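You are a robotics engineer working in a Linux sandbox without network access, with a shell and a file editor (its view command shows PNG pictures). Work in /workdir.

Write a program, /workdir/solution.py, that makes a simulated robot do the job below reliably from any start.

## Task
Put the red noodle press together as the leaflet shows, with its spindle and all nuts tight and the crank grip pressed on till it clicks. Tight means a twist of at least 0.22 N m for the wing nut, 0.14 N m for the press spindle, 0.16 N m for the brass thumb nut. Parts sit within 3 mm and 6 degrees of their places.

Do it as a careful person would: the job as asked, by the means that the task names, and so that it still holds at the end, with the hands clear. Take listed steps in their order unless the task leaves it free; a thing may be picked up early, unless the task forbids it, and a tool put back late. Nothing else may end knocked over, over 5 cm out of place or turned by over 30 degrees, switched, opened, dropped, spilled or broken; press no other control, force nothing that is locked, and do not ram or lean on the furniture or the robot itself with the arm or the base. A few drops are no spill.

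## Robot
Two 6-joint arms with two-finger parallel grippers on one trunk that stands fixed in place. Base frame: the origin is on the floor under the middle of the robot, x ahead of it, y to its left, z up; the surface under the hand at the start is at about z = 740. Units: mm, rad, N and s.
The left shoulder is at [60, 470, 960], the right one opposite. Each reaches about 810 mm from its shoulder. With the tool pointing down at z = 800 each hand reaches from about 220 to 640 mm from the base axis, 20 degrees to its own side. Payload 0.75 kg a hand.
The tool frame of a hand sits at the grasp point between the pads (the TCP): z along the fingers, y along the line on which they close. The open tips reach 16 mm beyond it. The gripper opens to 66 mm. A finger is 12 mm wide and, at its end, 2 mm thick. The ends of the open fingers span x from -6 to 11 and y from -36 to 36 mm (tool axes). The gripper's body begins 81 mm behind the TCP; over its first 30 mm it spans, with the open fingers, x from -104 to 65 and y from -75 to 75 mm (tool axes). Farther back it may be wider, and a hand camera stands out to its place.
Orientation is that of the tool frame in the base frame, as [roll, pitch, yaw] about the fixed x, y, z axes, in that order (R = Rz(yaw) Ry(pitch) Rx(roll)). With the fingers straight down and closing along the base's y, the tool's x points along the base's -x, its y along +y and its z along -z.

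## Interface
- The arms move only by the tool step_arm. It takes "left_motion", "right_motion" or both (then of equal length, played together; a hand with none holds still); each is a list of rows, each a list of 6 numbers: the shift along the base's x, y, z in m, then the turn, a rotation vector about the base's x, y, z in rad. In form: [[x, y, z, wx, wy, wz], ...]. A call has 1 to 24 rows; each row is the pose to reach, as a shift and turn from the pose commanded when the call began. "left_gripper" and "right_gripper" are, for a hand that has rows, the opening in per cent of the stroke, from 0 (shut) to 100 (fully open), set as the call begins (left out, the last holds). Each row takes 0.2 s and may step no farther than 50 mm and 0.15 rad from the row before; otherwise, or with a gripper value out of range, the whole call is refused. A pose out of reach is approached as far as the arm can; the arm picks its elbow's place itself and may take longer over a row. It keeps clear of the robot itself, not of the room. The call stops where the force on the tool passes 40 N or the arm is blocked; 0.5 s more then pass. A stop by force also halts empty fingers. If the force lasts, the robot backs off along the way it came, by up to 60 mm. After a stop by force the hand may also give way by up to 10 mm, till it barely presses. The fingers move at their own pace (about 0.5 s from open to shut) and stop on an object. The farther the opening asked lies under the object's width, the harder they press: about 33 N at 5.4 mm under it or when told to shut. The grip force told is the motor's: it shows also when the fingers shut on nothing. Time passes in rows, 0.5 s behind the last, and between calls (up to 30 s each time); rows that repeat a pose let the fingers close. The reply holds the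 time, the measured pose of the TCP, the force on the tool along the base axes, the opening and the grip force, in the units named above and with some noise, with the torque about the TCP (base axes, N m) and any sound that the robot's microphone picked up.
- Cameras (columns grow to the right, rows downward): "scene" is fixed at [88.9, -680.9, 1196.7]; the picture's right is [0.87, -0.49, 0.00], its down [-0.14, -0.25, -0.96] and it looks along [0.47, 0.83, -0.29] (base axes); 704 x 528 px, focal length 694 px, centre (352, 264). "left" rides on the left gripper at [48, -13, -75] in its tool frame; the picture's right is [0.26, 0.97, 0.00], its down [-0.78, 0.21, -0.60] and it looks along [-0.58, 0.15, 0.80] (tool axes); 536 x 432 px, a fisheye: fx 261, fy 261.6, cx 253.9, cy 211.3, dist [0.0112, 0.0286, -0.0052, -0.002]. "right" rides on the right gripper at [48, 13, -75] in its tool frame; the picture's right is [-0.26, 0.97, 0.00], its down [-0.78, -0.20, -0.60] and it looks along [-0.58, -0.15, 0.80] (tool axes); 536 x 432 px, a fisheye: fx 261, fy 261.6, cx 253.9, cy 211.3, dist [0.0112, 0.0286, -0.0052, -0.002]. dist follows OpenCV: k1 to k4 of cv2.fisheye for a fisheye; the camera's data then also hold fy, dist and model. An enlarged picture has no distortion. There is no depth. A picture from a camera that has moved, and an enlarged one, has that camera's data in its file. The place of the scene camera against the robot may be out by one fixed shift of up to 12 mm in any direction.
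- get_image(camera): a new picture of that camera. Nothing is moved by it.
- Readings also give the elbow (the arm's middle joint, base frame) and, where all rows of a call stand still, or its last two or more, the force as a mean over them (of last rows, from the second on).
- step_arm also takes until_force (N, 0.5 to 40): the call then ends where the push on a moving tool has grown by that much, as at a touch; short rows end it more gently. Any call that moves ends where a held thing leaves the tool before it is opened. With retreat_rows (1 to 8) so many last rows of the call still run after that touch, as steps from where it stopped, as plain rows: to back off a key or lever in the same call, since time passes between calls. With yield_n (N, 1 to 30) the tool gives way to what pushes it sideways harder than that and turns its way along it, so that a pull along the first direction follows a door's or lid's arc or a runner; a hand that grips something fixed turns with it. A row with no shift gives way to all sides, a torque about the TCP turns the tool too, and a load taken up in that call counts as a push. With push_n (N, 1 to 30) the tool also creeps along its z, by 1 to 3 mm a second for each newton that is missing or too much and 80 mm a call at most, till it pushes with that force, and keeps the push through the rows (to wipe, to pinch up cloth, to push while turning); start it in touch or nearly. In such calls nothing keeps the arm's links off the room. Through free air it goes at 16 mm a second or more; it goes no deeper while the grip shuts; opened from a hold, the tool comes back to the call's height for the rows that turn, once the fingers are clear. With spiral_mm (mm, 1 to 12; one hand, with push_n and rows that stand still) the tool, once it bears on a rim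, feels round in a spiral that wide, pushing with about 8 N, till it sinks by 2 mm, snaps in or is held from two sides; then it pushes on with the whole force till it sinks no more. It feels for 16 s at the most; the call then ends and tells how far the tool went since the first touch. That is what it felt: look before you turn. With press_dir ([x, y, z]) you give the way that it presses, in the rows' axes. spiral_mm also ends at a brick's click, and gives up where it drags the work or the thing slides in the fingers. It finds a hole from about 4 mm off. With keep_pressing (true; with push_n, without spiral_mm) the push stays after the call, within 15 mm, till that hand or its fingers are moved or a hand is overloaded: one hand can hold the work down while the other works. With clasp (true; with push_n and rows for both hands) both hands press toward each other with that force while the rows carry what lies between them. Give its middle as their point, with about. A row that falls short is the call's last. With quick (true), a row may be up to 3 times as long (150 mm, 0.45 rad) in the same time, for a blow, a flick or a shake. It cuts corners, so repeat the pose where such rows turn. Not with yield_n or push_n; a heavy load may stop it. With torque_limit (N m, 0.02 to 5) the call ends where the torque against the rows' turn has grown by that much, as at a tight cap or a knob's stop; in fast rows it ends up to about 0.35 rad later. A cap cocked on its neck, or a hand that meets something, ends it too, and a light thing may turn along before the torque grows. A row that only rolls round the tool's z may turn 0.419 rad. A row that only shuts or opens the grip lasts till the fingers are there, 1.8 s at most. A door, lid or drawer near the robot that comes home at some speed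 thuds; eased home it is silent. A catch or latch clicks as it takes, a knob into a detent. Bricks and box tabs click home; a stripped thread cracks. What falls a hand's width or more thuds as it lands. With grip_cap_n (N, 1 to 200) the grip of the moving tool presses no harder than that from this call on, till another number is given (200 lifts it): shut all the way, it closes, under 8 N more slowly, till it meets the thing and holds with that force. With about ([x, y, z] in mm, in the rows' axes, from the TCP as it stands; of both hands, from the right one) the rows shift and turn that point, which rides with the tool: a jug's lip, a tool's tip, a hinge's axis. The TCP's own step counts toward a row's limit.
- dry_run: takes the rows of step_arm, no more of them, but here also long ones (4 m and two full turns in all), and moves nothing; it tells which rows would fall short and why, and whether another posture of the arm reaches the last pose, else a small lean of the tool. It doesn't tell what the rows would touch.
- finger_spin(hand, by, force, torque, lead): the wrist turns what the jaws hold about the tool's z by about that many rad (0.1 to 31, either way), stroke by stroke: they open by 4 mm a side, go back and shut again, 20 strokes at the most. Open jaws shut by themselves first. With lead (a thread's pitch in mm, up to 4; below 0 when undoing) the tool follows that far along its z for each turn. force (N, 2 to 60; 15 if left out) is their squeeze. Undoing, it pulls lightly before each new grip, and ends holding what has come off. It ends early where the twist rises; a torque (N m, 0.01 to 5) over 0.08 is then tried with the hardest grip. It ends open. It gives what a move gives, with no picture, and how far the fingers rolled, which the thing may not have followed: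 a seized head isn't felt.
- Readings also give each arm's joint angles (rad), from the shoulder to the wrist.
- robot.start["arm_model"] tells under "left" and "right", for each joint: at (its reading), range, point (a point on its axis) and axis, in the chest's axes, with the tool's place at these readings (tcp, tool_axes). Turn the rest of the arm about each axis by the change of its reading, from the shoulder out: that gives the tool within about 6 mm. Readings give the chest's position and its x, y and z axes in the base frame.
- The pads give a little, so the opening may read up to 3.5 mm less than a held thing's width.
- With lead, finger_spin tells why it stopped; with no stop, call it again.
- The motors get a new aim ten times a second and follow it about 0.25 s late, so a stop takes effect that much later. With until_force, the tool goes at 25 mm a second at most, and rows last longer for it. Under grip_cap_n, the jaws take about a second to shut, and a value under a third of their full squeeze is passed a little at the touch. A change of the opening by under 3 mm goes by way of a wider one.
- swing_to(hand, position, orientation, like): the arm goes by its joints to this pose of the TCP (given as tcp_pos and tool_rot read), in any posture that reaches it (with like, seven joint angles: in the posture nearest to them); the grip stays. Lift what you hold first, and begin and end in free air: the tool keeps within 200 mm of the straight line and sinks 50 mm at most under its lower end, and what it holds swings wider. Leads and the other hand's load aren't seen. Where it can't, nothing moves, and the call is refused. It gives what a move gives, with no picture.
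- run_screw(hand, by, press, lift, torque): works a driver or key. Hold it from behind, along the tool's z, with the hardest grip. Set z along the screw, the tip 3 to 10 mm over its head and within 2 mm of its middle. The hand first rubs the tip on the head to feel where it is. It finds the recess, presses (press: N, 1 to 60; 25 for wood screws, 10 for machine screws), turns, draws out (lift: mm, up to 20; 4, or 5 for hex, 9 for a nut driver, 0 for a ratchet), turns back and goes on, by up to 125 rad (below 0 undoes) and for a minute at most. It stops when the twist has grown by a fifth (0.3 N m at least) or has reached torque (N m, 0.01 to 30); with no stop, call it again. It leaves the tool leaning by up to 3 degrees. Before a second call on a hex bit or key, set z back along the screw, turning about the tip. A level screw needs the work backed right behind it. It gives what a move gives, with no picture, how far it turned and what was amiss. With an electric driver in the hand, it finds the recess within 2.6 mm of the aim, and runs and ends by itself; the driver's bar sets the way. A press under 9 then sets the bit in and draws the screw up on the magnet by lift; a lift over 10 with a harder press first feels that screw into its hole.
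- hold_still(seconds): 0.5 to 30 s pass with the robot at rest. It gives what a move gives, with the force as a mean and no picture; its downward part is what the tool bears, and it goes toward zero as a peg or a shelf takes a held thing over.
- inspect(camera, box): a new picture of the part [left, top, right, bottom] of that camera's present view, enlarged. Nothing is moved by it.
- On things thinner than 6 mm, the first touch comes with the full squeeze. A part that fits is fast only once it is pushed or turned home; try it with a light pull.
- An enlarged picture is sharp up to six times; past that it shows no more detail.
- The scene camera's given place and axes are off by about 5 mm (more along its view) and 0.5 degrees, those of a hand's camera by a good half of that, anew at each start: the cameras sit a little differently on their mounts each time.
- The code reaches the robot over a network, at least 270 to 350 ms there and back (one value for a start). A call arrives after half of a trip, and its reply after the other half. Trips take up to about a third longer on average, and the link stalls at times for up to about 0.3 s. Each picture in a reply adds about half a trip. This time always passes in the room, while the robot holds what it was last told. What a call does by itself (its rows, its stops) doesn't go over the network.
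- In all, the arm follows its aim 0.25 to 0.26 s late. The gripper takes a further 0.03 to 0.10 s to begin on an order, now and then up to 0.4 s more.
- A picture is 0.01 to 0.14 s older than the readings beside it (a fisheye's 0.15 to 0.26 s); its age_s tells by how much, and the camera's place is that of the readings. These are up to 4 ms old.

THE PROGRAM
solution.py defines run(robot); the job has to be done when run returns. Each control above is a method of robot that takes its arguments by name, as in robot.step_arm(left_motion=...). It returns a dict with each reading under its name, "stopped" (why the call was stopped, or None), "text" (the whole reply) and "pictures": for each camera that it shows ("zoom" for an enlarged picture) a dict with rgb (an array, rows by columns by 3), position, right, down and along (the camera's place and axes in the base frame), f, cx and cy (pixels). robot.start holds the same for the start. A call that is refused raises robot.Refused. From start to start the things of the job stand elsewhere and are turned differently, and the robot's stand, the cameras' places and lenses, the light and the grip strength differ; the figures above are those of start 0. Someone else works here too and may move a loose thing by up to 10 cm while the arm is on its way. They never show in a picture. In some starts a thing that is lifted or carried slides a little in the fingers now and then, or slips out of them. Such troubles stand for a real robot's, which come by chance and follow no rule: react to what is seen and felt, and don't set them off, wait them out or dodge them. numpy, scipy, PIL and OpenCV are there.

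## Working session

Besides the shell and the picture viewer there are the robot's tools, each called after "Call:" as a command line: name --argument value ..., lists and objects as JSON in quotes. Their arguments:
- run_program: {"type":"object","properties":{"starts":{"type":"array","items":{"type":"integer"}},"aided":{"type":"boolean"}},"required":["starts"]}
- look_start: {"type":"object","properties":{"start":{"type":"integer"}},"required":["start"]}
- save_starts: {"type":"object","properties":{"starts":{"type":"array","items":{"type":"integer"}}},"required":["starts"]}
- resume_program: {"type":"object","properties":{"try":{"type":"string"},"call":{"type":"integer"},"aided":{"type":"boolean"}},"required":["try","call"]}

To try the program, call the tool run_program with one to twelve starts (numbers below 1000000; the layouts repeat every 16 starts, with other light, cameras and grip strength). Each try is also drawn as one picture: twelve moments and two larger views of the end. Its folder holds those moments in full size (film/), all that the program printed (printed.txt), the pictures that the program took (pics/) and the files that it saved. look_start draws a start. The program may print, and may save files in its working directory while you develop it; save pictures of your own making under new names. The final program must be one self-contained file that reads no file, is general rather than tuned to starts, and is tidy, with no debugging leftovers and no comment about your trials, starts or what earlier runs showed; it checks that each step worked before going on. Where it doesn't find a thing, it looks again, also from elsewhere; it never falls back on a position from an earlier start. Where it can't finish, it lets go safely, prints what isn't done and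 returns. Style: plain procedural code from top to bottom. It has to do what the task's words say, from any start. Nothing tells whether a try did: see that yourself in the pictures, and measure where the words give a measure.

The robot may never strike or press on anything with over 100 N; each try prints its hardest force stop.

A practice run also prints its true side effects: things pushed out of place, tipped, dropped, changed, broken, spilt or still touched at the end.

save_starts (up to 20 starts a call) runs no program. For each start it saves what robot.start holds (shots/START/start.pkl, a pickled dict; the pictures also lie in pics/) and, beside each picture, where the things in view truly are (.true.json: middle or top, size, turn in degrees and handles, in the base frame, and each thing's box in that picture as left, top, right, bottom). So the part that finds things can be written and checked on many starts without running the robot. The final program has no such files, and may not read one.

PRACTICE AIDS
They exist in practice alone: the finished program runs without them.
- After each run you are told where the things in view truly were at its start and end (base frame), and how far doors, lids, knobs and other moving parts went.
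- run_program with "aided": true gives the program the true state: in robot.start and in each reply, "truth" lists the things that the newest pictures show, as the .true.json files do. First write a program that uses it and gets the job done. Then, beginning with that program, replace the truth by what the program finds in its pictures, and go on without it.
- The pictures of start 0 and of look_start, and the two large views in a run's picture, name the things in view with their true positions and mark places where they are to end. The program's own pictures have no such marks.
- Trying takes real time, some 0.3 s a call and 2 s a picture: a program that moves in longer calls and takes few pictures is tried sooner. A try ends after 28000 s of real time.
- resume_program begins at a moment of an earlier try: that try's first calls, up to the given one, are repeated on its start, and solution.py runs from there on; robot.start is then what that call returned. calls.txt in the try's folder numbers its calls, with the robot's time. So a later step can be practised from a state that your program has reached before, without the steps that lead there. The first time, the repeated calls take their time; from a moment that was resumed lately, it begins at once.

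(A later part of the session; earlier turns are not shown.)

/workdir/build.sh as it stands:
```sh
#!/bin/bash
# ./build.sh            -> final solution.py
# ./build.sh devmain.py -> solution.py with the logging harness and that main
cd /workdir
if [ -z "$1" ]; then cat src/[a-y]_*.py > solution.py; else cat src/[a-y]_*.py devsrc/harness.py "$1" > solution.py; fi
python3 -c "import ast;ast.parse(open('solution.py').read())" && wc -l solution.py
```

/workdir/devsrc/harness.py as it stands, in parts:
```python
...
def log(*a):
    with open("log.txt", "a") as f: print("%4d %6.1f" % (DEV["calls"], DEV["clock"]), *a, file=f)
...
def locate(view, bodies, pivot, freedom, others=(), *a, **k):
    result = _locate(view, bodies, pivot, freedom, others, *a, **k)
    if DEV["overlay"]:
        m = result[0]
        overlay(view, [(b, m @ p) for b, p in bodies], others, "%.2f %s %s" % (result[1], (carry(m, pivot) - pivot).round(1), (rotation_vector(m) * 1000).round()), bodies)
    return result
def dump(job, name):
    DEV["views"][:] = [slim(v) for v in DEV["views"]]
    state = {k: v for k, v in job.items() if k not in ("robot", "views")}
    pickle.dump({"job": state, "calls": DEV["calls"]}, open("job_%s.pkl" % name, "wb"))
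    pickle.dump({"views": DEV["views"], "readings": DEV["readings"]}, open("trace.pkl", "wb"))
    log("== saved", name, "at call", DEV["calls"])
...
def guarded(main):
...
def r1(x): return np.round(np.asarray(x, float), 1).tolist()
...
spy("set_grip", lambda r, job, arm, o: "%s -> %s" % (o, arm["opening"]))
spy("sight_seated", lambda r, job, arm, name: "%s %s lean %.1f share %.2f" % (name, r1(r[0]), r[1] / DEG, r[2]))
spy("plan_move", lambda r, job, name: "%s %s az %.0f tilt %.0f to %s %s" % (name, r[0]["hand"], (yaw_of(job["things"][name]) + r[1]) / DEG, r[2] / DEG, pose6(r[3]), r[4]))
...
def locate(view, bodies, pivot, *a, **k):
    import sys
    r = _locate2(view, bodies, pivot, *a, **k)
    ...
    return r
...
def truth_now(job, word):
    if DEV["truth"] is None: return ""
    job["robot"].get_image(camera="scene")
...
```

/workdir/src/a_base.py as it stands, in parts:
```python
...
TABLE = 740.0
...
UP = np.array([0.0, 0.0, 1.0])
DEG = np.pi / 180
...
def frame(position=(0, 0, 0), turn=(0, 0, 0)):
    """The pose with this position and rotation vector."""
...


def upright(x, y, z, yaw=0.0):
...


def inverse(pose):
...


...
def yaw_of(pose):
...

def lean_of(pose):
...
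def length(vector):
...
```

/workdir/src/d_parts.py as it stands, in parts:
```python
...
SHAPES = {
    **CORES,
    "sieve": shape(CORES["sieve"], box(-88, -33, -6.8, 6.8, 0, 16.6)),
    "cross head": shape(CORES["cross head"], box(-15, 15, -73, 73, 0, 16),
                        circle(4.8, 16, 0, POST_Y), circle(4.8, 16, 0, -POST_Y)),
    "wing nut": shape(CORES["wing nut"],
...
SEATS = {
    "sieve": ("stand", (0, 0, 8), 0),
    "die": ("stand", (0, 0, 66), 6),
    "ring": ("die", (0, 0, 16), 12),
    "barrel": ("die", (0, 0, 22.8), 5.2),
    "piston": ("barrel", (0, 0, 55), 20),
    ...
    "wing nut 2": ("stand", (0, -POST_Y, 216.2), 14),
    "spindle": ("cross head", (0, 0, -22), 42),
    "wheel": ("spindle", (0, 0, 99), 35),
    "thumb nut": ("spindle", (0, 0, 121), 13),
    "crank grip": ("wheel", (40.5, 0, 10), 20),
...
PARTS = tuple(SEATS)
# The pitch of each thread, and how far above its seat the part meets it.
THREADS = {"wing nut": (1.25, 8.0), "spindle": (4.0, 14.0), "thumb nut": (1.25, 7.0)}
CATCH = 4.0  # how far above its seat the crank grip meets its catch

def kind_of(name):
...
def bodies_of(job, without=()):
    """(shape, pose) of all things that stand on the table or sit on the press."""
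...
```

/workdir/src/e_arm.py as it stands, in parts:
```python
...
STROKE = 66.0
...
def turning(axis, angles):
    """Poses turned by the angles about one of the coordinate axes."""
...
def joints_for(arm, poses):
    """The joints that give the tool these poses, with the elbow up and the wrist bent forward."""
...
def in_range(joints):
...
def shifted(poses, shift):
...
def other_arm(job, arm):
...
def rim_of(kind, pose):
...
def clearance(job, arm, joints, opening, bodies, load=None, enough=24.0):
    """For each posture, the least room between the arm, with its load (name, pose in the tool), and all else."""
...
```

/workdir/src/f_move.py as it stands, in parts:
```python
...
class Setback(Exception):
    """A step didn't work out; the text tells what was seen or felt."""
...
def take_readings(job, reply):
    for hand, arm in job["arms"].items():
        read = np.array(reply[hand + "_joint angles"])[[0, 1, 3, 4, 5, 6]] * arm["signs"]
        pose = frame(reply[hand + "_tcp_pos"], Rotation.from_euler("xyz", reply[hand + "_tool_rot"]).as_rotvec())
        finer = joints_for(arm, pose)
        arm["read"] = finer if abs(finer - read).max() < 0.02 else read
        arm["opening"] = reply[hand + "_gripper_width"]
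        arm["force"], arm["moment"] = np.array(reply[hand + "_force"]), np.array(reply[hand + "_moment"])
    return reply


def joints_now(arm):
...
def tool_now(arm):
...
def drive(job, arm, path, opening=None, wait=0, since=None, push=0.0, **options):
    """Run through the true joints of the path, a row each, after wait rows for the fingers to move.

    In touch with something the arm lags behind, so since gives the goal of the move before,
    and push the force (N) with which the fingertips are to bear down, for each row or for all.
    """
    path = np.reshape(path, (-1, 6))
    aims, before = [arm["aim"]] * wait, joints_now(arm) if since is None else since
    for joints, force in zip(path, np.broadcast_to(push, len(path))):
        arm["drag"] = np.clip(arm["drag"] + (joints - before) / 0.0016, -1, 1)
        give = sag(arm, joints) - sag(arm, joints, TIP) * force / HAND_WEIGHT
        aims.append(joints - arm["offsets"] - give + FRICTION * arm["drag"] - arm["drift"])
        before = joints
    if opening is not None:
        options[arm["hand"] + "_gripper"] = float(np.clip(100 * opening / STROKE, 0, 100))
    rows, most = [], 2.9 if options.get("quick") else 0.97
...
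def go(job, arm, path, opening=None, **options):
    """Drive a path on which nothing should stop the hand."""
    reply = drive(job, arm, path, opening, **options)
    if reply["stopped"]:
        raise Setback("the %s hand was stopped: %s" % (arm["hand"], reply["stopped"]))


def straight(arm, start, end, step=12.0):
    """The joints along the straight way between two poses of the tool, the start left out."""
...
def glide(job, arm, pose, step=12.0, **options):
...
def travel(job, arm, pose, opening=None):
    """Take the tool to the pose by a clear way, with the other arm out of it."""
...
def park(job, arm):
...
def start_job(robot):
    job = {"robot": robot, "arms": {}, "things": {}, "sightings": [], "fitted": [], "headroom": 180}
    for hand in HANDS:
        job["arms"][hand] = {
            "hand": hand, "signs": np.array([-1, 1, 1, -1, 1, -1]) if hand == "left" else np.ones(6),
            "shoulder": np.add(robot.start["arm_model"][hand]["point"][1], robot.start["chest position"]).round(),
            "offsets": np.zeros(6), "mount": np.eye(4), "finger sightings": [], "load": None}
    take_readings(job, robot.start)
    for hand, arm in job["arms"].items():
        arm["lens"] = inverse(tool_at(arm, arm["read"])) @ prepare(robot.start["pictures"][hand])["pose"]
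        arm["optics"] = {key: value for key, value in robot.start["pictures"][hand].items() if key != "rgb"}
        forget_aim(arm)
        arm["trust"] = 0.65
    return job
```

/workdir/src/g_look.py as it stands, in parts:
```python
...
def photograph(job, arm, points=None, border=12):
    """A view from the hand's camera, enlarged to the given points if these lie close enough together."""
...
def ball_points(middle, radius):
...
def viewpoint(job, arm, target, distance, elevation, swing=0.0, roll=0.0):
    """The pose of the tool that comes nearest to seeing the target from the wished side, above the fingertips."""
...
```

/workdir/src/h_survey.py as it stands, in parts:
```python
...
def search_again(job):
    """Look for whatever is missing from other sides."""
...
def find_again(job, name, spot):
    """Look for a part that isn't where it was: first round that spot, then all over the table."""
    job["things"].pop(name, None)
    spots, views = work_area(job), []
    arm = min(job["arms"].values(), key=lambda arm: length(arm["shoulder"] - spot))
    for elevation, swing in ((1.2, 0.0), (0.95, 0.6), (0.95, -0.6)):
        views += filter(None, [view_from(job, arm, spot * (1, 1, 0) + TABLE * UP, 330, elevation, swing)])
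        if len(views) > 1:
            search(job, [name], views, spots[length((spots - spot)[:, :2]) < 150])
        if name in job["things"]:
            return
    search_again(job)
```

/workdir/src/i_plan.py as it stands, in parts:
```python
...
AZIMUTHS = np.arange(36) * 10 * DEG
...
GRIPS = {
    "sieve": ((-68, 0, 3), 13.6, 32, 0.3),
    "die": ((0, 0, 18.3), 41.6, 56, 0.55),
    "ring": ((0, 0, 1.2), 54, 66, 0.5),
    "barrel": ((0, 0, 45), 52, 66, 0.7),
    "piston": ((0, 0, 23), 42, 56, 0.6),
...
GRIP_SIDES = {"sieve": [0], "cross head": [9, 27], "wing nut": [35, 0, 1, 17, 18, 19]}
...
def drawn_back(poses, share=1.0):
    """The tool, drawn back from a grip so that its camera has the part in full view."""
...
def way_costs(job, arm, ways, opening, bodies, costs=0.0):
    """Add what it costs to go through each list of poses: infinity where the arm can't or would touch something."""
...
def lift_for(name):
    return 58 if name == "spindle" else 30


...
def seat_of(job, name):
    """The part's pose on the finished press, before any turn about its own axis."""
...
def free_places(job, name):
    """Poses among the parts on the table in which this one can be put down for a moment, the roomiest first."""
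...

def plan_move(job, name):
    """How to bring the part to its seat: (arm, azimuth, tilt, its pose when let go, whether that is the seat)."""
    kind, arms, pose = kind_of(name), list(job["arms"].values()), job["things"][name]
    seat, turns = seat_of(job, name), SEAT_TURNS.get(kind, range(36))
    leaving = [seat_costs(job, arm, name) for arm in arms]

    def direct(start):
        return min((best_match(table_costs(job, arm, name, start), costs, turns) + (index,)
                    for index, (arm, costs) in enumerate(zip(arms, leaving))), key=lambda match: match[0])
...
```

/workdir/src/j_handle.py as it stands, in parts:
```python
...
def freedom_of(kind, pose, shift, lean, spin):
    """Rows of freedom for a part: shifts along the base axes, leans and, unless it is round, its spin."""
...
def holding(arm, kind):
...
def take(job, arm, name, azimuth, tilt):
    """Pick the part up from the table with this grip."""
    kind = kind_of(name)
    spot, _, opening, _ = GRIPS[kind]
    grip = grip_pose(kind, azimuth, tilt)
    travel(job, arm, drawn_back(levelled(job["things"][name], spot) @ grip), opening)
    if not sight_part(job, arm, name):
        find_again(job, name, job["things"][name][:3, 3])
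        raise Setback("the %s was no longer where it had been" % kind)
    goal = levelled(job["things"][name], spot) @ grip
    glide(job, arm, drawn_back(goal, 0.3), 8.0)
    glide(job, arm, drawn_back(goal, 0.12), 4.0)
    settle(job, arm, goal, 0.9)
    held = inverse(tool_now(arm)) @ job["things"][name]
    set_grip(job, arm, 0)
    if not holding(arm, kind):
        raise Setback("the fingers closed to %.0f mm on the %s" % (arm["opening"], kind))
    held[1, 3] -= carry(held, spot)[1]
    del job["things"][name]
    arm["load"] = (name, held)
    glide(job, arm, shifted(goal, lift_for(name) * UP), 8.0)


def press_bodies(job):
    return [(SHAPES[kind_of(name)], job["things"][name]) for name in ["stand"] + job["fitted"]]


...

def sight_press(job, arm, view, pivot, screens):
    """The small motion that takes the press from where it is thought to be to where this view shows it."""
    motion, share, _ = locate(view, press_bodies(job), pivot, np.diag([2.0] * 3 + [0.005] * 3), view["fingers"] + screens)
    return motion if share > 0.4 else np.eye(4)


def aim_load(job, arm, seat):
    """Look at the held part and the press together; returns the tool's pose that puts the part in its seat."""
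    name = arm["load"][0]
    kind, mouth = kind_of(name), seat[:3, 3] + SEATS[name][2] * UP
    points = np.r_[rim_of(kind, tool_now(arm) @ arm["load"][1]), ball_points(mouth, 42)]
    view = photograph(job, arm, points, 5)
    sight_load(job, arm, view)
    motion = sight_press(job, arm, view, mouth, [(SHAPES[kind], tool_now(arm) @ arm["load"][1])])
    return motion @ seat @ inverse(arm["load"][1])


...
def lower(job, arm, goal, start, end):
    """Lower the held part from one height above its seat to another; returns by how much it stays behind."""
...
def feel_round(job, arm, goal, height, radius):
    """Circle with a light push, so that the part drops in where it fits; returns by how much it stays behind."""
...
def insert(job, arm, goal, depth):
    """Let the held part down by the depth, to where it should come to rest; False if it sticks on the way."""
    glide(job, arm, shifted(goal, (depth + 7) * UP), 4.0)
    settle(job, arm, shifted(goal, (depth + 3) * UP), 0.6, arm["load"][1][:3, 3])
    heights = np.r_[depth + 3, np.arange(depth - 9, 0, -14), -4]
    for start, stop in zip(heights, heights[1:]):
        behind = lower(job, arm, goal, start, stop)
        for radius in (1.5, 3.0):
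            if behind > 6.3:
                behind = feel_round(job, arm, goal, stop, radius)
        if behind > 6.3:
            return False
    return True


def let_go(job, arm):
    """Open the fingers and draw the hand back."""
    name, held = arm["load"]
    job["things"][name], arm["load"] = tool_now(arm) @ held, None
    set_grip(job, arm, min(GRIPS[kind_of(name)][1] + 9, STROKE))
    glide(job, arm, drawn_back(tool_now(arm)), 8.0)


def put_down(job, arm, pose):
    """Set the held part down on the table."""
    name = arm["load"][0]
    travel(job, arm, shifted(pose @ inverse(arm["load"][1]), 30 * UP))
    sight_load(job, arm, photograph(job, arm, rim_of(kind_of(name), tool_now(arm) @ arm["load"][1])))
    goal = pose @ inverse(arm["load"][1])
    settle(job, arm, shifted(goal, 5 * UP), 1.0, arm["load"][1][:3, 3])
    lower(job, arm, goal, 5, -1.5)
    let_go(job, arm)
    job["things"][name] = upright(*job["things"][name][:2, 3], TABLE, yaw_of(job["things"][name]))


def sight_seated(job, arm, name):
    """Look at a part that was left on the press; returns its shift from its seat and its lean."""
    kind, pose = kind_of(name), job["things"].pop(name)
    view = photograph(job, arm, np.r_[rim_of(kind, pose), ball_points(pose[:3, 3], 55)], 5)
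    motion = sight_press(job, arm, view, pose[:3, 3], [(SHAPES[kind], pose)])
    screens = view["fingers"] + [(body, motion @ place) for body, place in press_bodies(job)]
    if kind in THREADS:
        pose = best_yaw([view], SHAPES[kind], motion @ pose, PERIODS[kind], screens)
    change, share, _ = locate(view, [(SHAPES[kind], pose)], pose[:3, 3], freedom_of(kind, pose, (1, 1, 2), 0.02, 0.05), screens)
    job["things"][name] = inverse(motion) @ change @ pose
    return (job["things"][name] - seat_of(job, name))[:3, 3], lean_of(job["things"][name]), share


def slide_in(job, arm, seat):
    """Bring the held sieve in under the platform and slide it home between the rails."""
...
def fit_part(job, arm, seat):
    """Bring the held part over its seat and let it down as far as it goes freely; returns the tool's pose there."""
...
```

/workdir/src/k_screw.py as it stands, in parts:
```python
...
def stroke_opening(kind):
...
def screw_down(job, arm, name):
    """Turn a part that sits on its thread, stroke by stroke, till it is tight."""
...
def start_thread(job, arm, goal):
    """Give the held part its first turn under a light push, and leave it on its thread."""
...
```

```bash
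cd /workdir
python3 - <<'E'
import re
def sub(path, old, new):
    s=open(path).read(); assert s.count(old)==1,(path,old,s.count(old)); open(path,'w').write(s.replace(old,new))
d='src/d_parts.py'
sub(d,'("cross head", (0, 0, -22), 42)','("cross head", (0, 0, -20), 40)')
sub(d,'("spindle", (0, 0, 99), 35)','("spindle", (0, 0, 98.7), 35.5)')
sub(d,'("spindle", (0, 0, 121), 13)','("spindle", (0, 0, 120.5), 14)')
sub(d,'"spindle": (4.0, 14.0), "thumb nut": (1.25, 7.0)','"spindle": (4.0, 12.0), "thumb nut": (1.25, 8.0)')
sub(d,'CATCH = 4.0','CATCH = 2.5')
f='src/f_move.py'
sub(f,'''        arm["force"], arm["moment"] = np.array(reply[hand + "_force"]), np.array(reply[hand + "_moment"])
''','''        arm["force"], arm["moment"] = np.array(reply[hand + "_force"]), np.array(reply[hand + "_moment"])
    job["heard"] += str(reply.get("heard", ""))
''')
sub(f,'"fitted": [], "headroom": 180}','"fitted": [], "headroom": 180, "heard": ""}')
i='src/i_plan.py'
sub(i,'return 58 if name == "spindle" else 30','return 58 if name == "spindle" else max(30, SEATS[name][2] + 10)')
j='src/j_handle.py'
sub(j,'''    motion = sight_press(job, arm, view, mouth, [(SHAPES[kind], tool_now(arm) @ arm["load"][1])])
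    return''','''    screens, mate = [(SHAPES[kind], tool_now(arm) @ arm["load"][1])], SEATS[name][0]
    motion = sight_press(job, view, mouth, screens)
    if mate != "stand":
        screens += view["fingers"] + [(body, motion @ pose) for body, pose in press_bodies(job, mate)]
        finer, share, _ = locate(view, [(SHAPES[mate], motion @ job["things"][mate])], mouth,
                                 freedom_of(mate, seat, (0.8, 0.8, 0.3), 0, 0.03), screens)
        motion = finer @ motion if share > 0.45 else motion
    return''')
sub(j,'''def press_bodies(job):
    return [(SHAPES[kind_of(name)], job["things"][name]) for name in ["stand"] + job["fitted"]]''','''def press_bodies(job, without=None):
    return [(SHAPES[kind_of(name)], job["things"][name]) for name in ["stand"] + job["fitted"] if name != without]''')
sub(j,'def sight_press(job, arm, view, pivot, screens):','def sight_press(job, view, pivot, screens):')
sub(j,'motion = sight_press(job, arm, view, pose[:3, 3],','motion = sight_press(job, view, pose[:3, 3],')
sub(j,'''        behind = lower(job, arm, goal, start, stop)
        for radius in (1.5, 3.0):
            if behind > 6.3:
                behind = feel_round(job, arm, goal, stop, radius)
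        if behind > 6.3:
            return False''','''        behind, allowed = lower(job, arm, goal, start, stop), 6.3 if stop > 0 else 7.3
        for radius in (1.5, 3.0):
            if behind > allowed:
                behind = feel_round(job, arm, goal, stop, radius)
        if behind > allowed:
            return False''')
sub(j,'''def let_go(job, arm):
    """Open the fingers and draw the hand back."""''','''def press_on(job, arm, goal):
    """Bear down on the held crank grip, a little harder each time, till it clicks; then ease off and open."""
    joints, force = joints_for(arm, shifted(goal, -4 * UP)), 0
    while not clicked(job) and force < 10:
        force += 2
        go(job, arm, [joints] * 2, since=joints, push=(force - 1, force))
    go(job, arm, [joints_now(arm)] * 2, GRIPS["crank grip"][1] + 9, since=joints_now(arm), push=(force / 2, 0))


def clicked(job):
    return max(job["heard"].rfind("snap"), job["heard"].rfind("click")) > job["heard"].rfind("pop")


def let_go(job, arm):
    """Open the fingers and draw the hand back."""''')
sub(j,'''    """Look at a part that was left on the press; returns its shift from its seat and its lean."""''','''    """Find a part that was left on the press; False if it isn't seen there."""''')
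sub(j,'''    job["things"][name] = inverse(motion) @ change @ pose
    return (job["things"][name] - seat_of(job, name))[:3, 3], lean_of(job["things"][name]), share
''','''    job["things"][name] = inverse(motion) @ change @ pose if share > 0.4 else before
    return share > 0.4


def seated(job, name):
    """Whether the part, as last seen, sits well within the tolerance of its seat."""
    gap = inverse(seat_of(job, name)) @ job["things"][name]
    return (length(gap[:2, 3]) < 2.6 and abs(gap[2, 3]) < 2.4 and lean_of(gap) < 4.5 * DEG
            and (name != "sieve" or abs(yaw_of(gap)) < 4 * DEG))
''')
sub(j,'''    kind, pose = kind_of(name), job["things"].pop(name)
    view = photograph(job, arm, np.r_[rim_of(kind, pose), ball_points(pose[:3, 3], 55)], 5)
    motion = sight_press(job, view, pose[:3, 3], [(SHAPES[kind], pose)])
''','''    kind, before = kind_of(name), job["things"][name]
    view = photograph(job, arm, np.r_[rim_of(kind, before), ball_points(before[:3, 3], 55)], 5)
    motion, pose = sight_press(job, view, before[:3, 3], [(SHAPES[kind], before)]), before
''')
h='src/h_survey.py'
sub(h,'''    job["things"].pop(name, None)
    spots, views''','''    job["things"].pop(name, None)
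    if name == "spindle":
        name, spot = "block", job["things"].pop("block", frame(spot))[:3, 3]
    spots, views''')
E
cat > src/m_job.py <<'E'
# ---------------------------------------------------------------- the job

def carrier(job):
    return next((arm for arm in job["arms"].values() if arm["load"]), None)


def near_seat(job, name, pose):
    gap = (pose - seat_of(job, name))[:3, 3]
    return length(gap[:2]) < 12 and -5 < gap[2] < SEATS[name][2] + 25


def bring(job, name):
    """Take the part up, by way of a handier place if need be; returns the arm and the pose to give it."""
    for _ in range(4):
        if not carrier(job):
            if name not in job["things"]:
                raise Setback("the %s isn't found" % kind_of(name))
            arm, azimuth, tilt, *job["errand"] = plan_move(job, name)
            take(job, arm, name, azimuth, tilt)
        pose, final = job["errand"]
        if final:
            return carrier(job), pose
        put_down(job, carrier(job), pose)
    raise Setback("the %s can't be brought into a good grip" % kind_of(name))


def add_part(job, name):
    """Do what is left to do for this part, and check that it sits as it should."""
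    kind, arm = kind_of(name), job["last arm"]
    if not (kind in THREADS and name in job["things"] and near_seat(job, name, job["things"][name])):
        arm, seat = bring(job, name)
        job["last arm"], job["heard"] = arm, ""
        goal = slide_in(job, arm, seat) if name == "sieve" else fit_part(job, arm, seat)
        if name == "crank grip":
            press_on(job, arm, goal)
        if kind in THREADS:
            start_thread(job, arm, goal)
        else:
            let_go(job, arm)
    if kind in THREADS:
        arm = screw_down(job, arm, name)
    if not sight_seated(job, arm, name):
        raise Setback("the %s isn't seen in its seat" % kind)
    if not seated(job, name):
        raise Setback("the %s is off its seat" % kind)
    if name == "crank grip" and not clicked(job):
        raise Setback("the crank grip didn't click")


def back_off(job, arm):
    """Draw the hand away from whatever it is close to, as far as the arm reaches."""
    if clearance(job, arm, joints_now(arm), arm["opening"], bodies_of(job), arm["load"]) < 10:
        tool = tool_now(arm)
        path = straight(arm, tool, shifted(tool, 20 * UP) if arm["load"] else drawn_back(tool), 8.0)
        if in_range(path[0]):
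            drive(job, arm, path[np.cumprod(in_range(path)) > 0])


def look_at_seat(job, name, spot):
    """Look from two sides whether the part is on the press."""
    for arm in sorted(job["arms"].values(), key=lambda arm: arm is not job["last arm"]):
        job["things"][name] = spot
        pose = viewpoint(job, arm, spot[:3, 3], 170, 0.5 if spot[2, 3] > TABLE + 150 else 0.7)
        if pose is not None:
            travel(job, arm, pose, STROKE)
            if sight_seated(job, arm, name):
                return True
    return False


def recover(job, name, repeated):
    """After a setback, free the hands and make sure where the part is."""
    kind, arm = kind_of(name), carrier(job)
    if arm and holding(arm, kind):
        back_off(job, arm)
        if repeated and name != "spindle":
            job["errand"] = spare_place(job, arm), False
        return
    if arm:
        job["things"][name], arm["load"] = tool_now(arm) @ arm["load"][1], None
    for arm in job["arms"].values():
        if arm["opening"] < min(GRIPS[kind][1] + 7, 60):
            drive(job, arm, [], min(stroke_opening(kind), STROKE), wait=1)
        back_off(job, arm)
    pose = job["things"].get(name)
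    if pose is None:
        search_again(job)
    elif not (near_seat(job, name, pose) and look_at_seat(job, name, pose)) and not job.pop("just found", False):
        find_again(job, name, pose[:3, 3])


def assemble(job):
    survey(job)
    for name in PARTS:
        for attempt in range(9):
            try:
                if attempt:
                    recover(job, name, attempt % 3 == 2)
                add_part(job, name)
                break
            except Setback as setback:
                print("%s: %s" % (name, setback))
        else:
            return
        job["fitted"].append(name)


def clear_hands(job):
    """Set down whatever is still held and take both hands away."""
    for arm in sorted(job["arms"].values(), key=lambda arm: arm is not carrier(job)):
        for _ in range(3):
            try:
                if arm["load"] and holding(arm, kind_of(arm["load"][0])):
                    put_down(job, arm, spare_place(job, arm))
                drive(job, arm, [], max(arm["opening"], 45), wait=1)
                back_off(job, arm)
                park(job, arm)
                break
            except Setback as setback:
                print(setback)


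def run(robot):
    job = start_job(robot)
    try:
        assemble(job)
    except Setback as setback:
        print(setback)
    clear_hands(job)
    left = [name for name in PARTS if name not in job["fitted"]]
    print("Not done: " + ", ".join(left) if left else "The noodle press is put together.")
E
python3 - <<'E'
def sub(path, old, new):
    s=open(path).read(); assert s.count(old)==1,(path,old,s.count(old)); open(path,'w').write(s.replace(old,new))
sub('/workdir/src/f_move.py','''        arm["trust"] = 0.65
    return job''','''        arm["trust"], job["last arm"] = 0.65, arm
    return job''')
sub('/workdir/src/j_handle.py','''        find_again(job, name, job["things"][name][:3, 3])
        raise Setback''','''        raise Setback''')
sub('/workdir/src/m_job.py',' and not job.pop("just found", False):',':')
sub('/workdir/src/i_plan.py','''def plan_move(job, name):''','''def spare_place(job, arm):
    """The handiest free pose on the table for the held part, gripped as it is."""
    name, held = arm["load"]
    kind = kind_of(name)
    turns = turning(2, [0] if name == "sieve" else [0, np.pi] if kind in GRIP_SIDES else AZIMUTHS)
    poses = (np.array(free_places(job, name)).reshape(-1, 1, 4, 4) @ turns).reshape(-1, 4, 4)
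    if name == "spindle":
        poses = shifted(job["things"]["block"], 4 * UP) @ turns
    grips = poses @ inverse(held)
    costs = way_costs(job, arm, [grips, drawn_back(grips), shifted(grips, lift_for(name) * UP)], GRIPS[kind][2], bodies_of(job))
    if not np.isfinite(costs).any():
        raise Setback("there is no place to put the %s down" % kind)
    return poses[costs.argmin()]


def plan_move(job, name):''')
sub('/workdir/src/j_handle.py','''    travel(job, arm, shifted(pose @ inverse(arm["load"][1]), 30 * UP))
''','''    travel(job, arm, shifted(pose @ inverse(arm["load"][1]), lift_for(name) * UP))
''')
sub('/workdir/src/j_handle.py','''    job["things"][name] = upright(*job["things"][name][:2, 3], TABLE, yaw_of(job["things"][name]))''','''    job["things"][name] = upright(*job["things"][name][:2, 3], pose[2, 3], yaw_of(job["things"][name]))''')
sub('/workdir/devsrc/harness.py','''"%s %s lean %.1f share %.2f" % (name, r1(r[0]), r[1] / DEG, r[2]))''','''"%s %s %s lean %.1f yaw %.1f %s" % (name, r, r1((job["things"][name] - seat_of(job, name))[:3, 3]), lean_of(job["things"][name]) / DEG, yaw_of(inverse(seat_of(job, name)) @ job["things"][name]) / DEG, truth_now(job, kind_of(name))))''')
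E
cat > devsrc/full.py <<'E'
_print = print
def print(*a, **k):
    if k: return _print(*a, **k)
    log("PRINT", *a)
    if "one" in str(a[0])[:8] or "The noodle" in str(a[0]): _print(str(a[0])[:40])
_add_part, _survey = add_part, survey
def add_part(job, name):
    _add_part(job, name)
    job["fitted"].append(name); dump(job, name.replace(" ", "")); job["fitted"].pop()
def survey(job):
    _survey(job)
    log({k: r1(np.r_[p[:2, 3], yaw_of(p) / DEG]) for k, p in job["things"].items()})
    dump(job, "survey")
_run = run
def main(robot):
    t = time.process_time(); _run(robot); log("END cpu", time.process_time() - t)
run = guarded(main)
E
grep -n "twists" src/k_screw.py; ./build.sh devsrc/full.py
```

```text
113:    hand, twists, stance = choose_stroke(ranges, None, False, arm["hand"])[0], [], None
136:            twists.append(arm["moment"][2])
137:            if not winged and len(twists) > 2 and min(twists[-3:]) > 0.22:
1882 solution.py
```

```bash
cd /workdir; python3 - <<'E'
def sub(path, old, new):
    s=open(path).read(); assert s.count(old)==1,(path,old,s.count(old)); open(path,'w').write(s.replace(old,new))
sub('src/f_move.py','''        arm["trust"], job["last arm"] = 0.65, arm
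''','''        arm["trust"] = 0.65
''')
sub('src/f_move.py','''    path = np.reshape(path, (-1, 6))
''','''    path, job["last arm"] = np.reshape(path, (-1, 6)), arm
''')
m='src/m_job.py'
sub(m,'''    kind, arm = kind_of(name), job["last arm"]
    if not (kind in THREADS and name in job["things"] and near_seat(job, name, job["things"][name])):
        arm, seat = bring(job, name)
        job["last arm"], job["heard"] = arm, ""
''','''    kind = kind_of(name)
    if not (near_seat(job, name) and (kind in THREADS or seated(job, name))):
        arm, seat = bring(job, name)
        job["heard"] = ""
''')
sub(m,'''        arm = screw_down(job, arm, name)
    if not sight_seated(job, arm, name):''','''        screw_down(job, job["last arm"], name)
    if not sight_seated(job, job["last arm"], name):''')
sub(m,'''        raise Setback("the %s is off its seat" % kind)
    if name == "crank grip" and not clicked(job):
        raise Setback("the crank grip didn't click")
''','''        raise Setback("the %s isn't home" % kind)
''')
sub(m,'''def near_seat(job, name, pose):
    gap = (pose - seat_of(job, name))[:3, 3]
''','''def near_seat(job, name):
    gap = (job["things"].get(name, np.eye(4)) - seat_of(job, name))[:3, 3]
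''')
sub(m,'near_seat(job, name, pose) and look_at_seat(job, name, pose)','near_seat(job, name) and look_at_seat(job, name)')
sub(m,'''def look_at_seat(job, name, spot):
    """Look from two sides whether the part is on the press."""
    for arm in sorted(job["arms"].values(), key=lambda arm: arm is not job["last arm"]):
        job["things"][name] = spot
        pose = viewpoint(job, arm, spot[:3, 3], 170, 0.5 if spot[2, 3] > TABLE + 150 else 0.7)
''','''def look_at_seat(job, name):
    """Look from two sides whether the part is on the press."""
    spot = job["things"][name][:3, 3]
    for arm in (job["last arm"], other_arm(job, job["last arm"])):
        pose = viewpoint(job, arm, spot, 170, 0.5)
''')
sub('src/j_handle.py','''and (name != "sieve" or abs(yaw_of(gap)) < 4 * DEG))''','''and (name != "sieve" or abs(yaw_of(gap)) < 4 * DEG) and (name != "crank grip" or clicked(job)))''')
k='src/k_screw.py'
sub(k,'''            twists.append(arm["moment"][2])
            if not winged and len(twists) > 2 and min(twists[-3:]) > 0.22:
                break''','''            twists.append(arm["moment"][2])
            idle = np.median(twists[:-3]) if len(twists) > 7 else 0.08
            if not winged and left < 3.5 and len(twists) > 2 and min(twists[-3:]) > min(idle, 0.15) + 0.13:
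                break''')
sub(k,'''    glide(job, arm, drawn_back(tool_now(arm)), 8.0)
    return arm
''','''    glide(job, arm, drawn_back(tool_now(arm)), 8.0)
''')
E
./build.sh devsrc/full.py
```

```text
1880 solution.py
```

Call:
run_program --starts '[33,36,46,38,43,47]' --aided true

```text
start 33: the program ran to its end; ended at 347 s after 135 calls; force stops 0; side effects: sp barrel is still touched; picture: runs/022_start33/film.png
truly, at the start (base frame, mm): blue catch sieve middle [335.0, -55.0, 749.0], turned -3.0 degrees; brass noodle die middle [425.0, 70.0, 754.0], turned 25.0 degrees; orange sealing ring middle [249.0, 127.0, 743.0], turned -136.0 degrees; steel dough barrel middle [550.0, 162.0, 777.0], turned 57.0 degrees; white piston middle [621.0, 53.0, 757.0], turned -17.0 degrees; red cross head middle [335.0, 204.0, 750.0], turned 1.0 degrees; black hand wheel middle [577.0, -208.0, 755.0], turned -122.0 degrees; wing nut middle [310.0, -156.0, 751.0], turned -51.0 degrees; wing nut middle [335.0, 51.0, 751.0], turned 131.0 degrees; press spindle middle [451.0, -218.0, 811.0], turned -90.0 degrees; brass thumb nut middle [409.0, -108.0, 750.0], turned 55.0 degrees; wooden crank grip middle [624.0, 136.0, 758.0], turned 84.0 degrees; green cracker tub middle [331.0, -327.0, 774.0], turned -101.0 degrees; blue cracker tub middle [426.0, -327.0, 774.0], turned -83.0 degrees; red cracker tub middle [331.0, -415.0, 774.0], turned -110.0 degrees
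truly, at the end (base frame, mm): blue catch sieve middle [484.0, -23.0, 756.0], turned -89.0 degrees; brass noodle die middle [511.0, -22.0, 820.0], turned 11.0 degrees; orange sealing ring middle [512.0, -22.0, 825.0], turned 106.0 degrees; steel dough barrel middle [511.0, -25.0, 880.0], turned -43.0 degrees; white piston middle [621.0, 53.0, 757.0], turned -17.0 degrees; red cross head middle [335.0, 204.0, 750.0], turned 1.0 degrees; black hand wheel middle [577.0, -208.0, 755.0], turned -122.0 degrees; wing nut middle [310.0, -156.0, 751.0], turned -51.0 degrees; wing nut middle [335.0, 51.0, 751.0], turned 131.0 degrees; press spindle middle [451.0, -218.0, 811.0], turned -90.0 degrees; brass thumb nut middle [409.0, -108.0, 750.0], turned 55.0 degrees; wooden crank grip middle [624.0, 136.0, 758.0], turned 84.0 degrees; press leaflet middle [792.0, 6.0, 873.0], turned -83.0 degrees; red cracker tub middle [331.0, -415.0, 774.0], turned -110.0 degrees; purple cracker tub middle [521.0, -327.0, 774.0], turned -65.0 degrees; blue cracker tub middle [426.0, -327.0, 774.0], turned -83.0 degrees
truly, parts that move: brown carton left bottom flap turns from 90 (shut) to 0 (open) degrees: 0 at the start, 0 to 0 on the way, 0 at the end
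Not done: barrel, piston, cross head, wi

start 36: the program ran to its end; ended at 404 s after 222 calls; force stops 0; side effects: sp nut1 is still touched; picture: runs/022_start36/film.png
truly, at the start (base frame, mm): blue catch sieve middle [305.0, 82.0, 748.0], turned 17.0 degrees; brass noodle die middle [642.0, 143.0, 754.0], turned 156.0 degrees; orange sealing ring middle [410.0, 54.0, 743.0], turned 30.0 degrees; steel dough barrel middle [587.0, 230.0, 777.0], turned 95.0 degrees; white piston middle [493.0, 176.0, 757.0], turned 33.0 degrees; red cross head middle [455.0, 259.0, 750.0], turned 7.0 degrees; black hand wheel middle [613.0, -159.0, 755.0], turned 117.0 degrees; wing nut middle [375.0, -127.0, 751.0], turned -96.0 degrees; wing nut middle [488.0, -94.0, 751.0], turned -84.0 degrees; press spindle middle [501.0, -168.0, 811.0], turned -90.0 degrees; brass thumb nut middle [423.0, -54.0, 750.0], turned 53.0 degrees; wooden crank grip middle [399.0, -195.0, 758.0], turned -68.0 degrees; green cracker tub middle [381.0, -277.0, 774.0], turned -101.0 degrees; blue cracker tub middle [476.0, -277.0, 774.0], turned -83.0 degrees; red cracker tub middle [381.0, -365.0, 774.0], turned -110.0 degrees
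truly, at the end (base frame, mm): blue catch sieve middle [533.0, 26.0, 756.0], turned -90.0 degrees; brass noodle die middle [562.0, 27.0, 820.0], turned -164.0 degrees; orange sealing ring middle [562.0, 27.0, 825.0], turned 2.0 degrees; steel dough barrel middle [561.0, 27.0, 866.0], turned 57.0 degrees; white piston middle [561.0, 27.0, 901.0], turned -26.0 degrees; red cross head middle [562.0, 27.0, 950.0], turned -90.0 degrees; black hand wheel middle [613.0, -159.0, 755.0], turned 117.0 degrees; wing nut middle [375.0, -127.0, 751.0], turned -96.0 degrees; wing nut middle [320.0, -65.0, 781.0], turned -100.0 degrees; press spindle middle [501.0, -168.0, 811.0], turned -90.0 degrees; brass thumb nut middle [423.0, -54.0, 750.0], turned 53.0 degrees; wooden crank grip middle [399.0, -195.0, 758.0], turned -68.0 degrees; green cracker tub middle [381.0, -277.0, 774.0], turned -101.0 degrees; blue cracker tub middle [476.0, -277.0, 774.0], turned -83.0 degrees; red cracker tub middle [381.0, -365.0, 774.0], turned -110.0 degrees; purple cracker tub middle [571.0, -277.0, 774.0], turned -65.0 degrees
truly, parts that move: brown carton left bottom flap turns from 90 (shut) to 0 (open) degrees: 0 at the start, 0 to 0 on the way, 0 at the end; brown carton front bottom flap turns from 90 (shut) to 0 (open) degrees: 0 at the start, 0 to 0 on the way, 0 at the end
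Not done: wing nut 1, wing nut 2, spindl

start 46: the program ran to its end; ended at 1302 s after 595 calls; force stops 0; side effects: none; picture: runs/022_start46/film.png
truly, at the start (base frame, mm): blue catch sieve middle [321.0, -40.0, 748.0], turned -13.0 degrees; brass noodle die middle [307.0, 114.0, 754.0], turned -149.0 degrees; orange sealing ring middle [408.0, 130.0, 743.0], turned 138.0 degrees; steel dough barrel middle [499.0, 219.0, 777.0], turned 122.0 degrees; white piston middle [600.0, 146.0, 757.0], turned -8.0 degrees; red cross head middle [374.0, 240.0, 750.0], turned 3.0 degrees; black hand wheel middle [567.0, -135.0, 755.0], turned 24.0 degrees; wing nut middle [346.0, -186.0, 751.0], turned -125.0 degrees; wing nut middle [458.0, -90.0, 751.0], turned 171.0 degrees; press spindle middle [451.0, -168.0, 811.0], turned -90.0 degrees; brass thumb nut middle [403.0, -73.0, 750.0], turned -74.0 degrees; wooden crank grip middle [416.0, -218.0, 758.0], turned -12.0 degrees; green cracker tub middle [331.0, -277.0, 774.0], turned -101.0 degrees; blue cracker tub middle [426.0, -277.0, 774.0], turned -83.0 degrees; red cracker tub middle [331.0, -365.0, 774.0], turned -110.0 degrees; yellow cracker tub middle [426.0, -365.0, 774.0], turned -92.0 degrees
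truly, at the end (base frame, mm): blue catch sieve middle [485.0, 27.0, 756.0], turned -90.0 degrees; brass noodle die middle [512.0, 27.0, 820.0], turned 11.0 degrees; orange sealing ring middle [512.0, 27.0, 825.0], turned 75.0 degrees; steel dough barrel middle [562.0, 167.0, 766.0], turned 56.0 degrees; white piston middle [629.0, 126.0, 757.0], turned -32.0 degrees; red cross head middle [374.0, 240.0, 750.0], turned 3.0 degrees; black hand wheel middle [567.0, -135.0, 755.0], turned 24.0 degrees; wing nut middle [346.0, -186.0, 751.0], turned -125.0 degrees; wing nut middle [458.0, -90.0, 751.0], turned 171.0 degrees; press spindle middle [451.0, -168.0, 811.0], turned -90.0 degrees; brass thumb nut middle [403.0, -73.0, 750.0], turned -74.0 degrees; wooden crank grip middle [416.0, -218.0, 758.0], turned -12.0 degrees; red cracker tub middle [331.0, -365.0, 774.0], turned -110.0 degrees; brown carton left bottom flap middle [324.0, -510.0, 748.0], turned to 0.0 degrees (shut 90.0, open 0.0); brown carton front bottom flap middle [320.0, -545.0, 742.0], turned to 0.0 degrees (shut 90.0, open 0.0); yellow cracker tub middle [426.0, -365.0, 774.0], turned -92.0 degrees
truly, parts that move: brown carton left bottom flap turns from 90 (shut) to 0 (open) degrees: 0 at the start, 0 to 0 on the way, 0 at the end; brown carton front bottom flap turns from 90 (shut) to 0 (open) degrees: 0 at the start, 0 to 0 on the way, 0 at the end
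Not done: barrel, piston, cross head, wi

start 38: the program ran to its end; ended at 394 s after 183 calls; force stops 0; side effects: none; picture: runs/022_start38/film.png
truly, at the start (base frame, mm): blue catch sieve middle [347.0, 53.0, 749.0], turned -19.0 degrees; brass noodle die middle [336.0, 192.0, 754.0], turned -89.0 degrees; orange sealing ring middle [334.0, 310.0, 743.0], turned -149.0 degrees; steel dough barrel middle [423.0, 231.0, 777.0], turned 47.0 degrees; white piston middle [601.0, 194.0, 757.0], turned 89.0 degrees; red cross head middle [259.0, 272.0, 750.0], turned 87.0 degrees; black hand wheel middle [592.0, -104.0, 755.0], turned 163.0 degrees; wing nut middle [311.0, -148.0, 751.0], turned -58.0 degrees; wing nut middle [430.0, -38.0, 751.0], turned 108.0 degrees; press spindle middle [451.0, -118.0, 811.0], turned -90.0 degrees; brass thumb nut middle [311.0, -61.0, 750.0], turned -41.0 degrees; wooden crank grip middle [605.0, 19.0, 758.0], turned -7.0 degrees; green cracker tub middle [331.0, -227.0, 774.0], turned -101.0 degrees; blue cracker tub middle [426.0, -227.0, 774.0], turned -83.0 degrees; red cracker tub middle [331.0, -315.0, 774.0], turned -110.0 degrees; yellow cracker tub middle [426.0, -315.0, 774.0], turned -92.0 degrees
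truly, at the end (base frame, mm): blue catch sieve middle [485.0, 77.0, 756.0], turned -90.0 degrees; brass noodle die middle [512.0, 77.0, 820.0], turned -149.0 degrees; orange sealing ring middle [512.0, 76.0, 825.0], turned -39.0 degrees; steel dough barrel middle [512.0, 77.0, 866.0], turned -27.0 degrees; white piston middle [512.0, 76.0, 901.0], turned 138.0 degrees; red cross head middle [259.0, 272.0, 750.0], turned 87.0 degrees; black hand wheel middle [592.0, -104.0, 755.0], turned 163.0 degrees; wing nut middle [311.0, -148.0, 751.0], turned -58.0 degrees; wing nut middle [430.0, -38.0, 751.0], turned 108.0 degrees; press spindle middle [451.0, -118.0, 811.0], turned -90.0 degrees; brass thumb nut middle [311.0, -61.0, 750.0], turned -41.0 degrees; wooden crank grip middle [605.0, 19.0, 758.0], turned -7.0 degrees; brown carton left bottom flap middle [324.0, -460.0, 748.0], turned to 0.0 degrees (shut 90.0, open 0.0); brown carton front bottom flap middle [320.0, -495.0, 742.0], turned to 0.0 degrees (shut 90.0, open 0.0); red cracker tub middle [331.0, -315.0, 774.0], turned -110.0 degrees; brown carton left wall middle [406.0, -460.0, 748.0], turned to 2.0 degrees (shut 90.0, open 0.0)
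truly, parts that move: brown carton left bottom flap turns from 90 (shut) to 0 (open) degrees: 0 at the start, 0 to 0 on the way, 0 at the end; brown carton front bottom flap turns from 90 (shut) to 0 (open) degrees: 0 at the start, 0 to 0 on the way, 0 at the end; brown carton left wall turns from 90 (shut) to 0 (open) degrees: 2 at the start, 2 to 2 on the way, 2 at the end
Not done: cross head, wing nut 1, wing n

start 43: the program ran to its end; ended at 1969 s after 930 calls; force stops 0; side effects: sp wheel is still touched; picture: runs/022_start43/film.png
truly, at the start (base frame, mm): blue catch sieve middle [324.0, -4.0, 748.0], turned -173.0 degrees; brass noodle die middle [284.0, 147.0, 754.0], turned -98.0 degrees; orange sealing ring middle [376.0, 175.0, 743.0], turned -63.0 degrees; steel dough barrel middle [612.0, 273.0, 777.0], turned 130.0 degrees; white piston middle [628.0, 143.0, 757.0], turned 167.0 degrees; red cross head middle [344.0, 292.0, 750.0], turned 3.0 degrees; black hand wheel middle [548.0, -103.0, 755.0], turned -62.0 degrees; wing nut middle [286.0, -140.0, 751.0], turned -116.0 degrees; wing nut middle [380.0, 101.0, 751.0], turned -149.0 degrees; press spindle middle [451.0, -118.0, 811.0], turned -90.0 degrees; brass thumb nut middle [620.0, 5.0, 750.0], turned 140.0 degrees; wooden crank grip middle [415.0, 29.0, 758.0], turned 177.0 degrees; green cracker tub middle [331.0, -227.0, 774.0], turned -101.0 degrees; blue cracker tub middle [426.0, -227.0, 774.0], turned -83.0 degrees; red cracker tub middle [331.0, -315.0, 774.0], turned -110.0 degrees; yellow cracker tub middle [426.0, -315.0, 774.0], turned -92.0 degrees
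truly, at the end (base frame, mm): blue catch sieve middle [483.0, 78.0, 756.0], turned -90.0 degrees; brass noodle die middle [511.0, 76.0, 820.0], turned 62.0 degrees; orange sealing ring middle [512.0, 76.0, 825.0], turned -133.0 degrees; steel dough barrel middle [511.0, 76.0, 866.0], turned 100.0 degrees; white piston middle [510.0, 77.0, 901.0], turned -153.0 degrees; red cross head middle [510.0, 77.0, 950.0], turned 90.0 degrees; black hand wheel middle [512.0, 77.0, 1076.0], turned 29.0 degrees; wing nut middle [511.0, 135.0, 967.0], turned -47.0 degrees; wing nut middle [511.0, 19.0, 967.0], turned 141.0 degrees; press spindle middle [510.0, 77.0, 987.0], turned -51.0 degrees; brass thumb nut middle [620.0, 5.0, 750.0], turned 140.0 degrees; wooden crank grip middle [415.0, 29.0, 758.0], turned 177.0 degrees; brown carton left bottom flap middle [324.0, -460.0, 748.0], turned to 0.0 degrees (shut 90.0, open 0.0); brown carton front bottom flap middle [320.0, -495.0, 742.0], turned to 0.0 degrees (shut 90.0, open 0.0); red cracker tub middle [331.0, -315.0, 774.0], turned -110.0 degrees; brown carton left wall middle [406.0, -460.0, 748.0], turned to 2.0 degrees (shut 90.0, open 0.0)
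truly, parts that move: brown carton left bottom flap turns from 90 (shut) to 0 (open) degrees: 0 at the start, 0 to 0 on the way, 0 at the end; brown carton front bottom flap turns from 90 (shut) to 0 (open) degrees: 0 at the start, 0 to 0 on the way, 0 at the end; brown carton left wall turns from 90 (shut) to 0 (open) degrees: 2 at the start, 2 to 2 on the way, 2 at the end
Not done: wheel, thumb nut, crank grip

start 47: the program ran to its end; ended at 262 s after 108 calls; force stops 0; side effects: sp barrel is still touched; picture: runs/022_start47/film.png
truly, at the start (base frame, mm): blue catch sieve middle [389.0, 189.0, 748.0], turned -94.0 degrees; brass noodle die middle [350.0, 383.0, 754.0], turned 54.0 degrees; orange sealing ring middle [567.0, 395.0, 743.0], turned -163.0 degrees; steel dough barrel middle [621.0, 177.0, 777.0], turned 7.0 degrees; white piston middle [466.0, 340.0, 757.0], turned -42.0 degrees; red cross head middle [635.0, 305.0, 750.0], turned 89.0 degrees; black hand wheel middle [583.0, 44.0, 755.0], turned 147.0 degrees; wing nut middle [313.0, 79.0, 751.0], turned 80.0 degrees; wing nut middle [560.0, -47.0, 751.0], turned 164.0 degrees; press spindle middle [451.0, -18.0, 811.0], turned -90.0 degrees; brass thumb nut middle [411.0, 111.0, 750.0], turned -172.0 degrees; wooden crank grip middle [286.0, 166.0, 758.0], turned -164.0 degrees; green cracker tub middle [331.0, -127.0, 774.0], turned -101.0 degrees; blue cracker tub middle [426.0, -127.0, 774.0], turned -83.0 degrees; red cracker tub middle [331.0, -215.0, 774.0], turned -110.0 degrees; yellow cracker tub middle [426.0, -215.0, 774.0], turned -92.0 degrees
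truly, at the end (base frame, mm): blue catch sieve middle [482.0, 176.0, 756.0], turned -90.0 degrees; brass noodle die middle [512.0, 176.0, 820.0], turned -46.0 degrees; orange sealing ring middle [512.0, 177.0, 825.0], turned 147.0 degrees; steel dough barrel middle [615.0, 175.0, 802.0], turned 6.0 degrees; white piston middle [466.0, 340.0, 757.0], turned -42.0 degrees; red cross head middle [635.0, 305.0, 750.0], turned 89.0 degrees; black hand wheel middle [583.0, 44.0, 755.0], turned 147.0 degrees; wing nut middle [313.0, 79.0, 751.0], turned 80.0 degrees; wing nut middle [560.0, -47.0, 751.0], turned 164.0 degrees; press spindle middle [451.0, -18.0, 811.0], turned -90.0 degrees; brass thumb nut middle [411.0, 111.0, 750.0], turned -172.0 degrees; wooden crank grip middle [286.0, 166.0, 758.0], turned -164.0 degrees; press leaflet middle [804.0, 89.0, 873.0], turned -86.0 degrees; purple cracker tub middle [521.0, -127.0, 774.0], turned -65.0 degrees; brown carton back bottom flap middle [320.0, -545.0, 751.0], turned to 0.0 degrees (shut 90.0, open 0.0); brown carton front bottom flap middle [320.0, -395.0, 742.0], turned to 0.0 degrees (shut 90.0, open 0.0)
truly, parts that move: brown carton back bottom flap turns from 90 (shut) to 0 (open) degrees: 0 at the start, 0 to 0 on the way, 0 at the end; brown carton front bottom flap turns from 90 (shut) to 0 (open) degrees: 0 at the start, 0 to 0 on the way, 0 at the end; brown carton left bottom flap turns from 90 (shut) to 0 (open) degrees: 0 at the start, 0 to 0 on the way, 0 at the end; brown carton back wall turns from 90 (shut) to 0 (open) degrees: 178 at the start, 178 to 178 on the way, 178 at the end
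Not done: barrel, piston, cross head, wi
```

```bash
cd /workdir; for s in 33 36 46 38 43 47; do echo == $s; grep "PRINT\|STOPPED\|SOUND\|END\|Error" runs/022_start$s/log.txt | cut -c1-130 | awk '{k=$0; sub(/^ *[0-9]+ +[0-9.]+/,"",k); if(k!=p) print; p=k}' | head -9; done
```

```text
== 33
  63  146.2 STOPPED stopped in row 7 (right hand): the held thing left the tool; the commanded pose is now the measured one
  63  146.2 PRINT die: the right hand was stopped: stopped in row 7 (right hand): the held thing left the tool; the commanded pose
 132  312.4 PRINT barrel: the barrel isn't seen in the fingers
 134  314.8 PRINT barrel: there is no clear way for the hand
 134  314.8 PRINT there is no clear way for the hand
 135  346.5 PRINT Not done: barrel, piston, cross head, wing nut 1, wing nut 2, spindle, wheel, thumb nut, crank grip
 135  346.5 END cpu 242.851014923
== 36
  72  160.7 PRINT sieve: the sieve isn't home
 199  376.4 PRINT wing nut 1: the wing nut isn't seen in the fingers
 217  397.1 PRINT the wing nut isn't seen in the fingers
 222  403.4 PRINT Not done: wing nut 1, wing nut 2, spindle, wheel, thumb nut, crank grip
 222  403.4 END cpu 71.870773287
== 46
  86  203.2 PRINT ring: the fingers closed to 0 mm on the ring
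 121  265.8 STOPPED stopped in row 10 (left hand): the held thing left the tool; the commanded pose is now the measured one
 121  265.8 PRINT barrel: the left hand was stopped: stopped in row 10 (left hand): the held thing left the tool; the commanded po
 186  408.4 PRINT barrel: the barrel was no longer where it had been
 308  667.4 PRINT barrel: the barrel isn't found
 366  798.7 PRINT barrel: the barrel was no longer where it had been
 425  922.4 PRINT barrel: the barrel isn't found
 591 1290.6 PRINT barrel: the barrel was no longer where it had been
 595 1301.4 PRINT Not done: barrel, piston, cross head, wing nut 1, wing nut 2, spindle, wheel, thumb nut, crank grip
== 38
  98  220.5 PRINT barrel: the barrel was no longer where it had been
 148  311.2 PRINT cross head: no grip can bring the cross head to its seat
 183  394.3 PRINT Not done: cross head, wing nut 1, wing nut 2, spindle, wheel, thumb nut, crank grip
 183  394.3 END cpu 83.55627215300001
== 43
  82  190.7 PRINT ring: the ring was no longer where it had been
 683 1456.2 PRINT wheel: the wheel doesn't go into its seat
 855 1815.1 PRINT wheel: there is no place to put the wheel down
 894 1893.2 PRINT wheel: the wheel doesn't go into its seat
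 929 1967.6 PRINT wheel: there is no place to put the wheel down
 929 1967.6 PRINT there is no place to put the wheel down
 930 1968.8 PRINT Not done: wheel, thumb nut, crank grip
 930 1968.8 END cpu 138.055176061
== 47
 107  230.8 PRINT barrel: there is no clear way for the hand
 107  230.8 PRINT there is no clear way for the hand
 108  261.8 PRINT Not done: barrel, piston, cross head, wing nut 1, wing nut 2, spindle, wheel, thumb nut, crank grip
 108  261.8 END cpu 279.21509119300003
```

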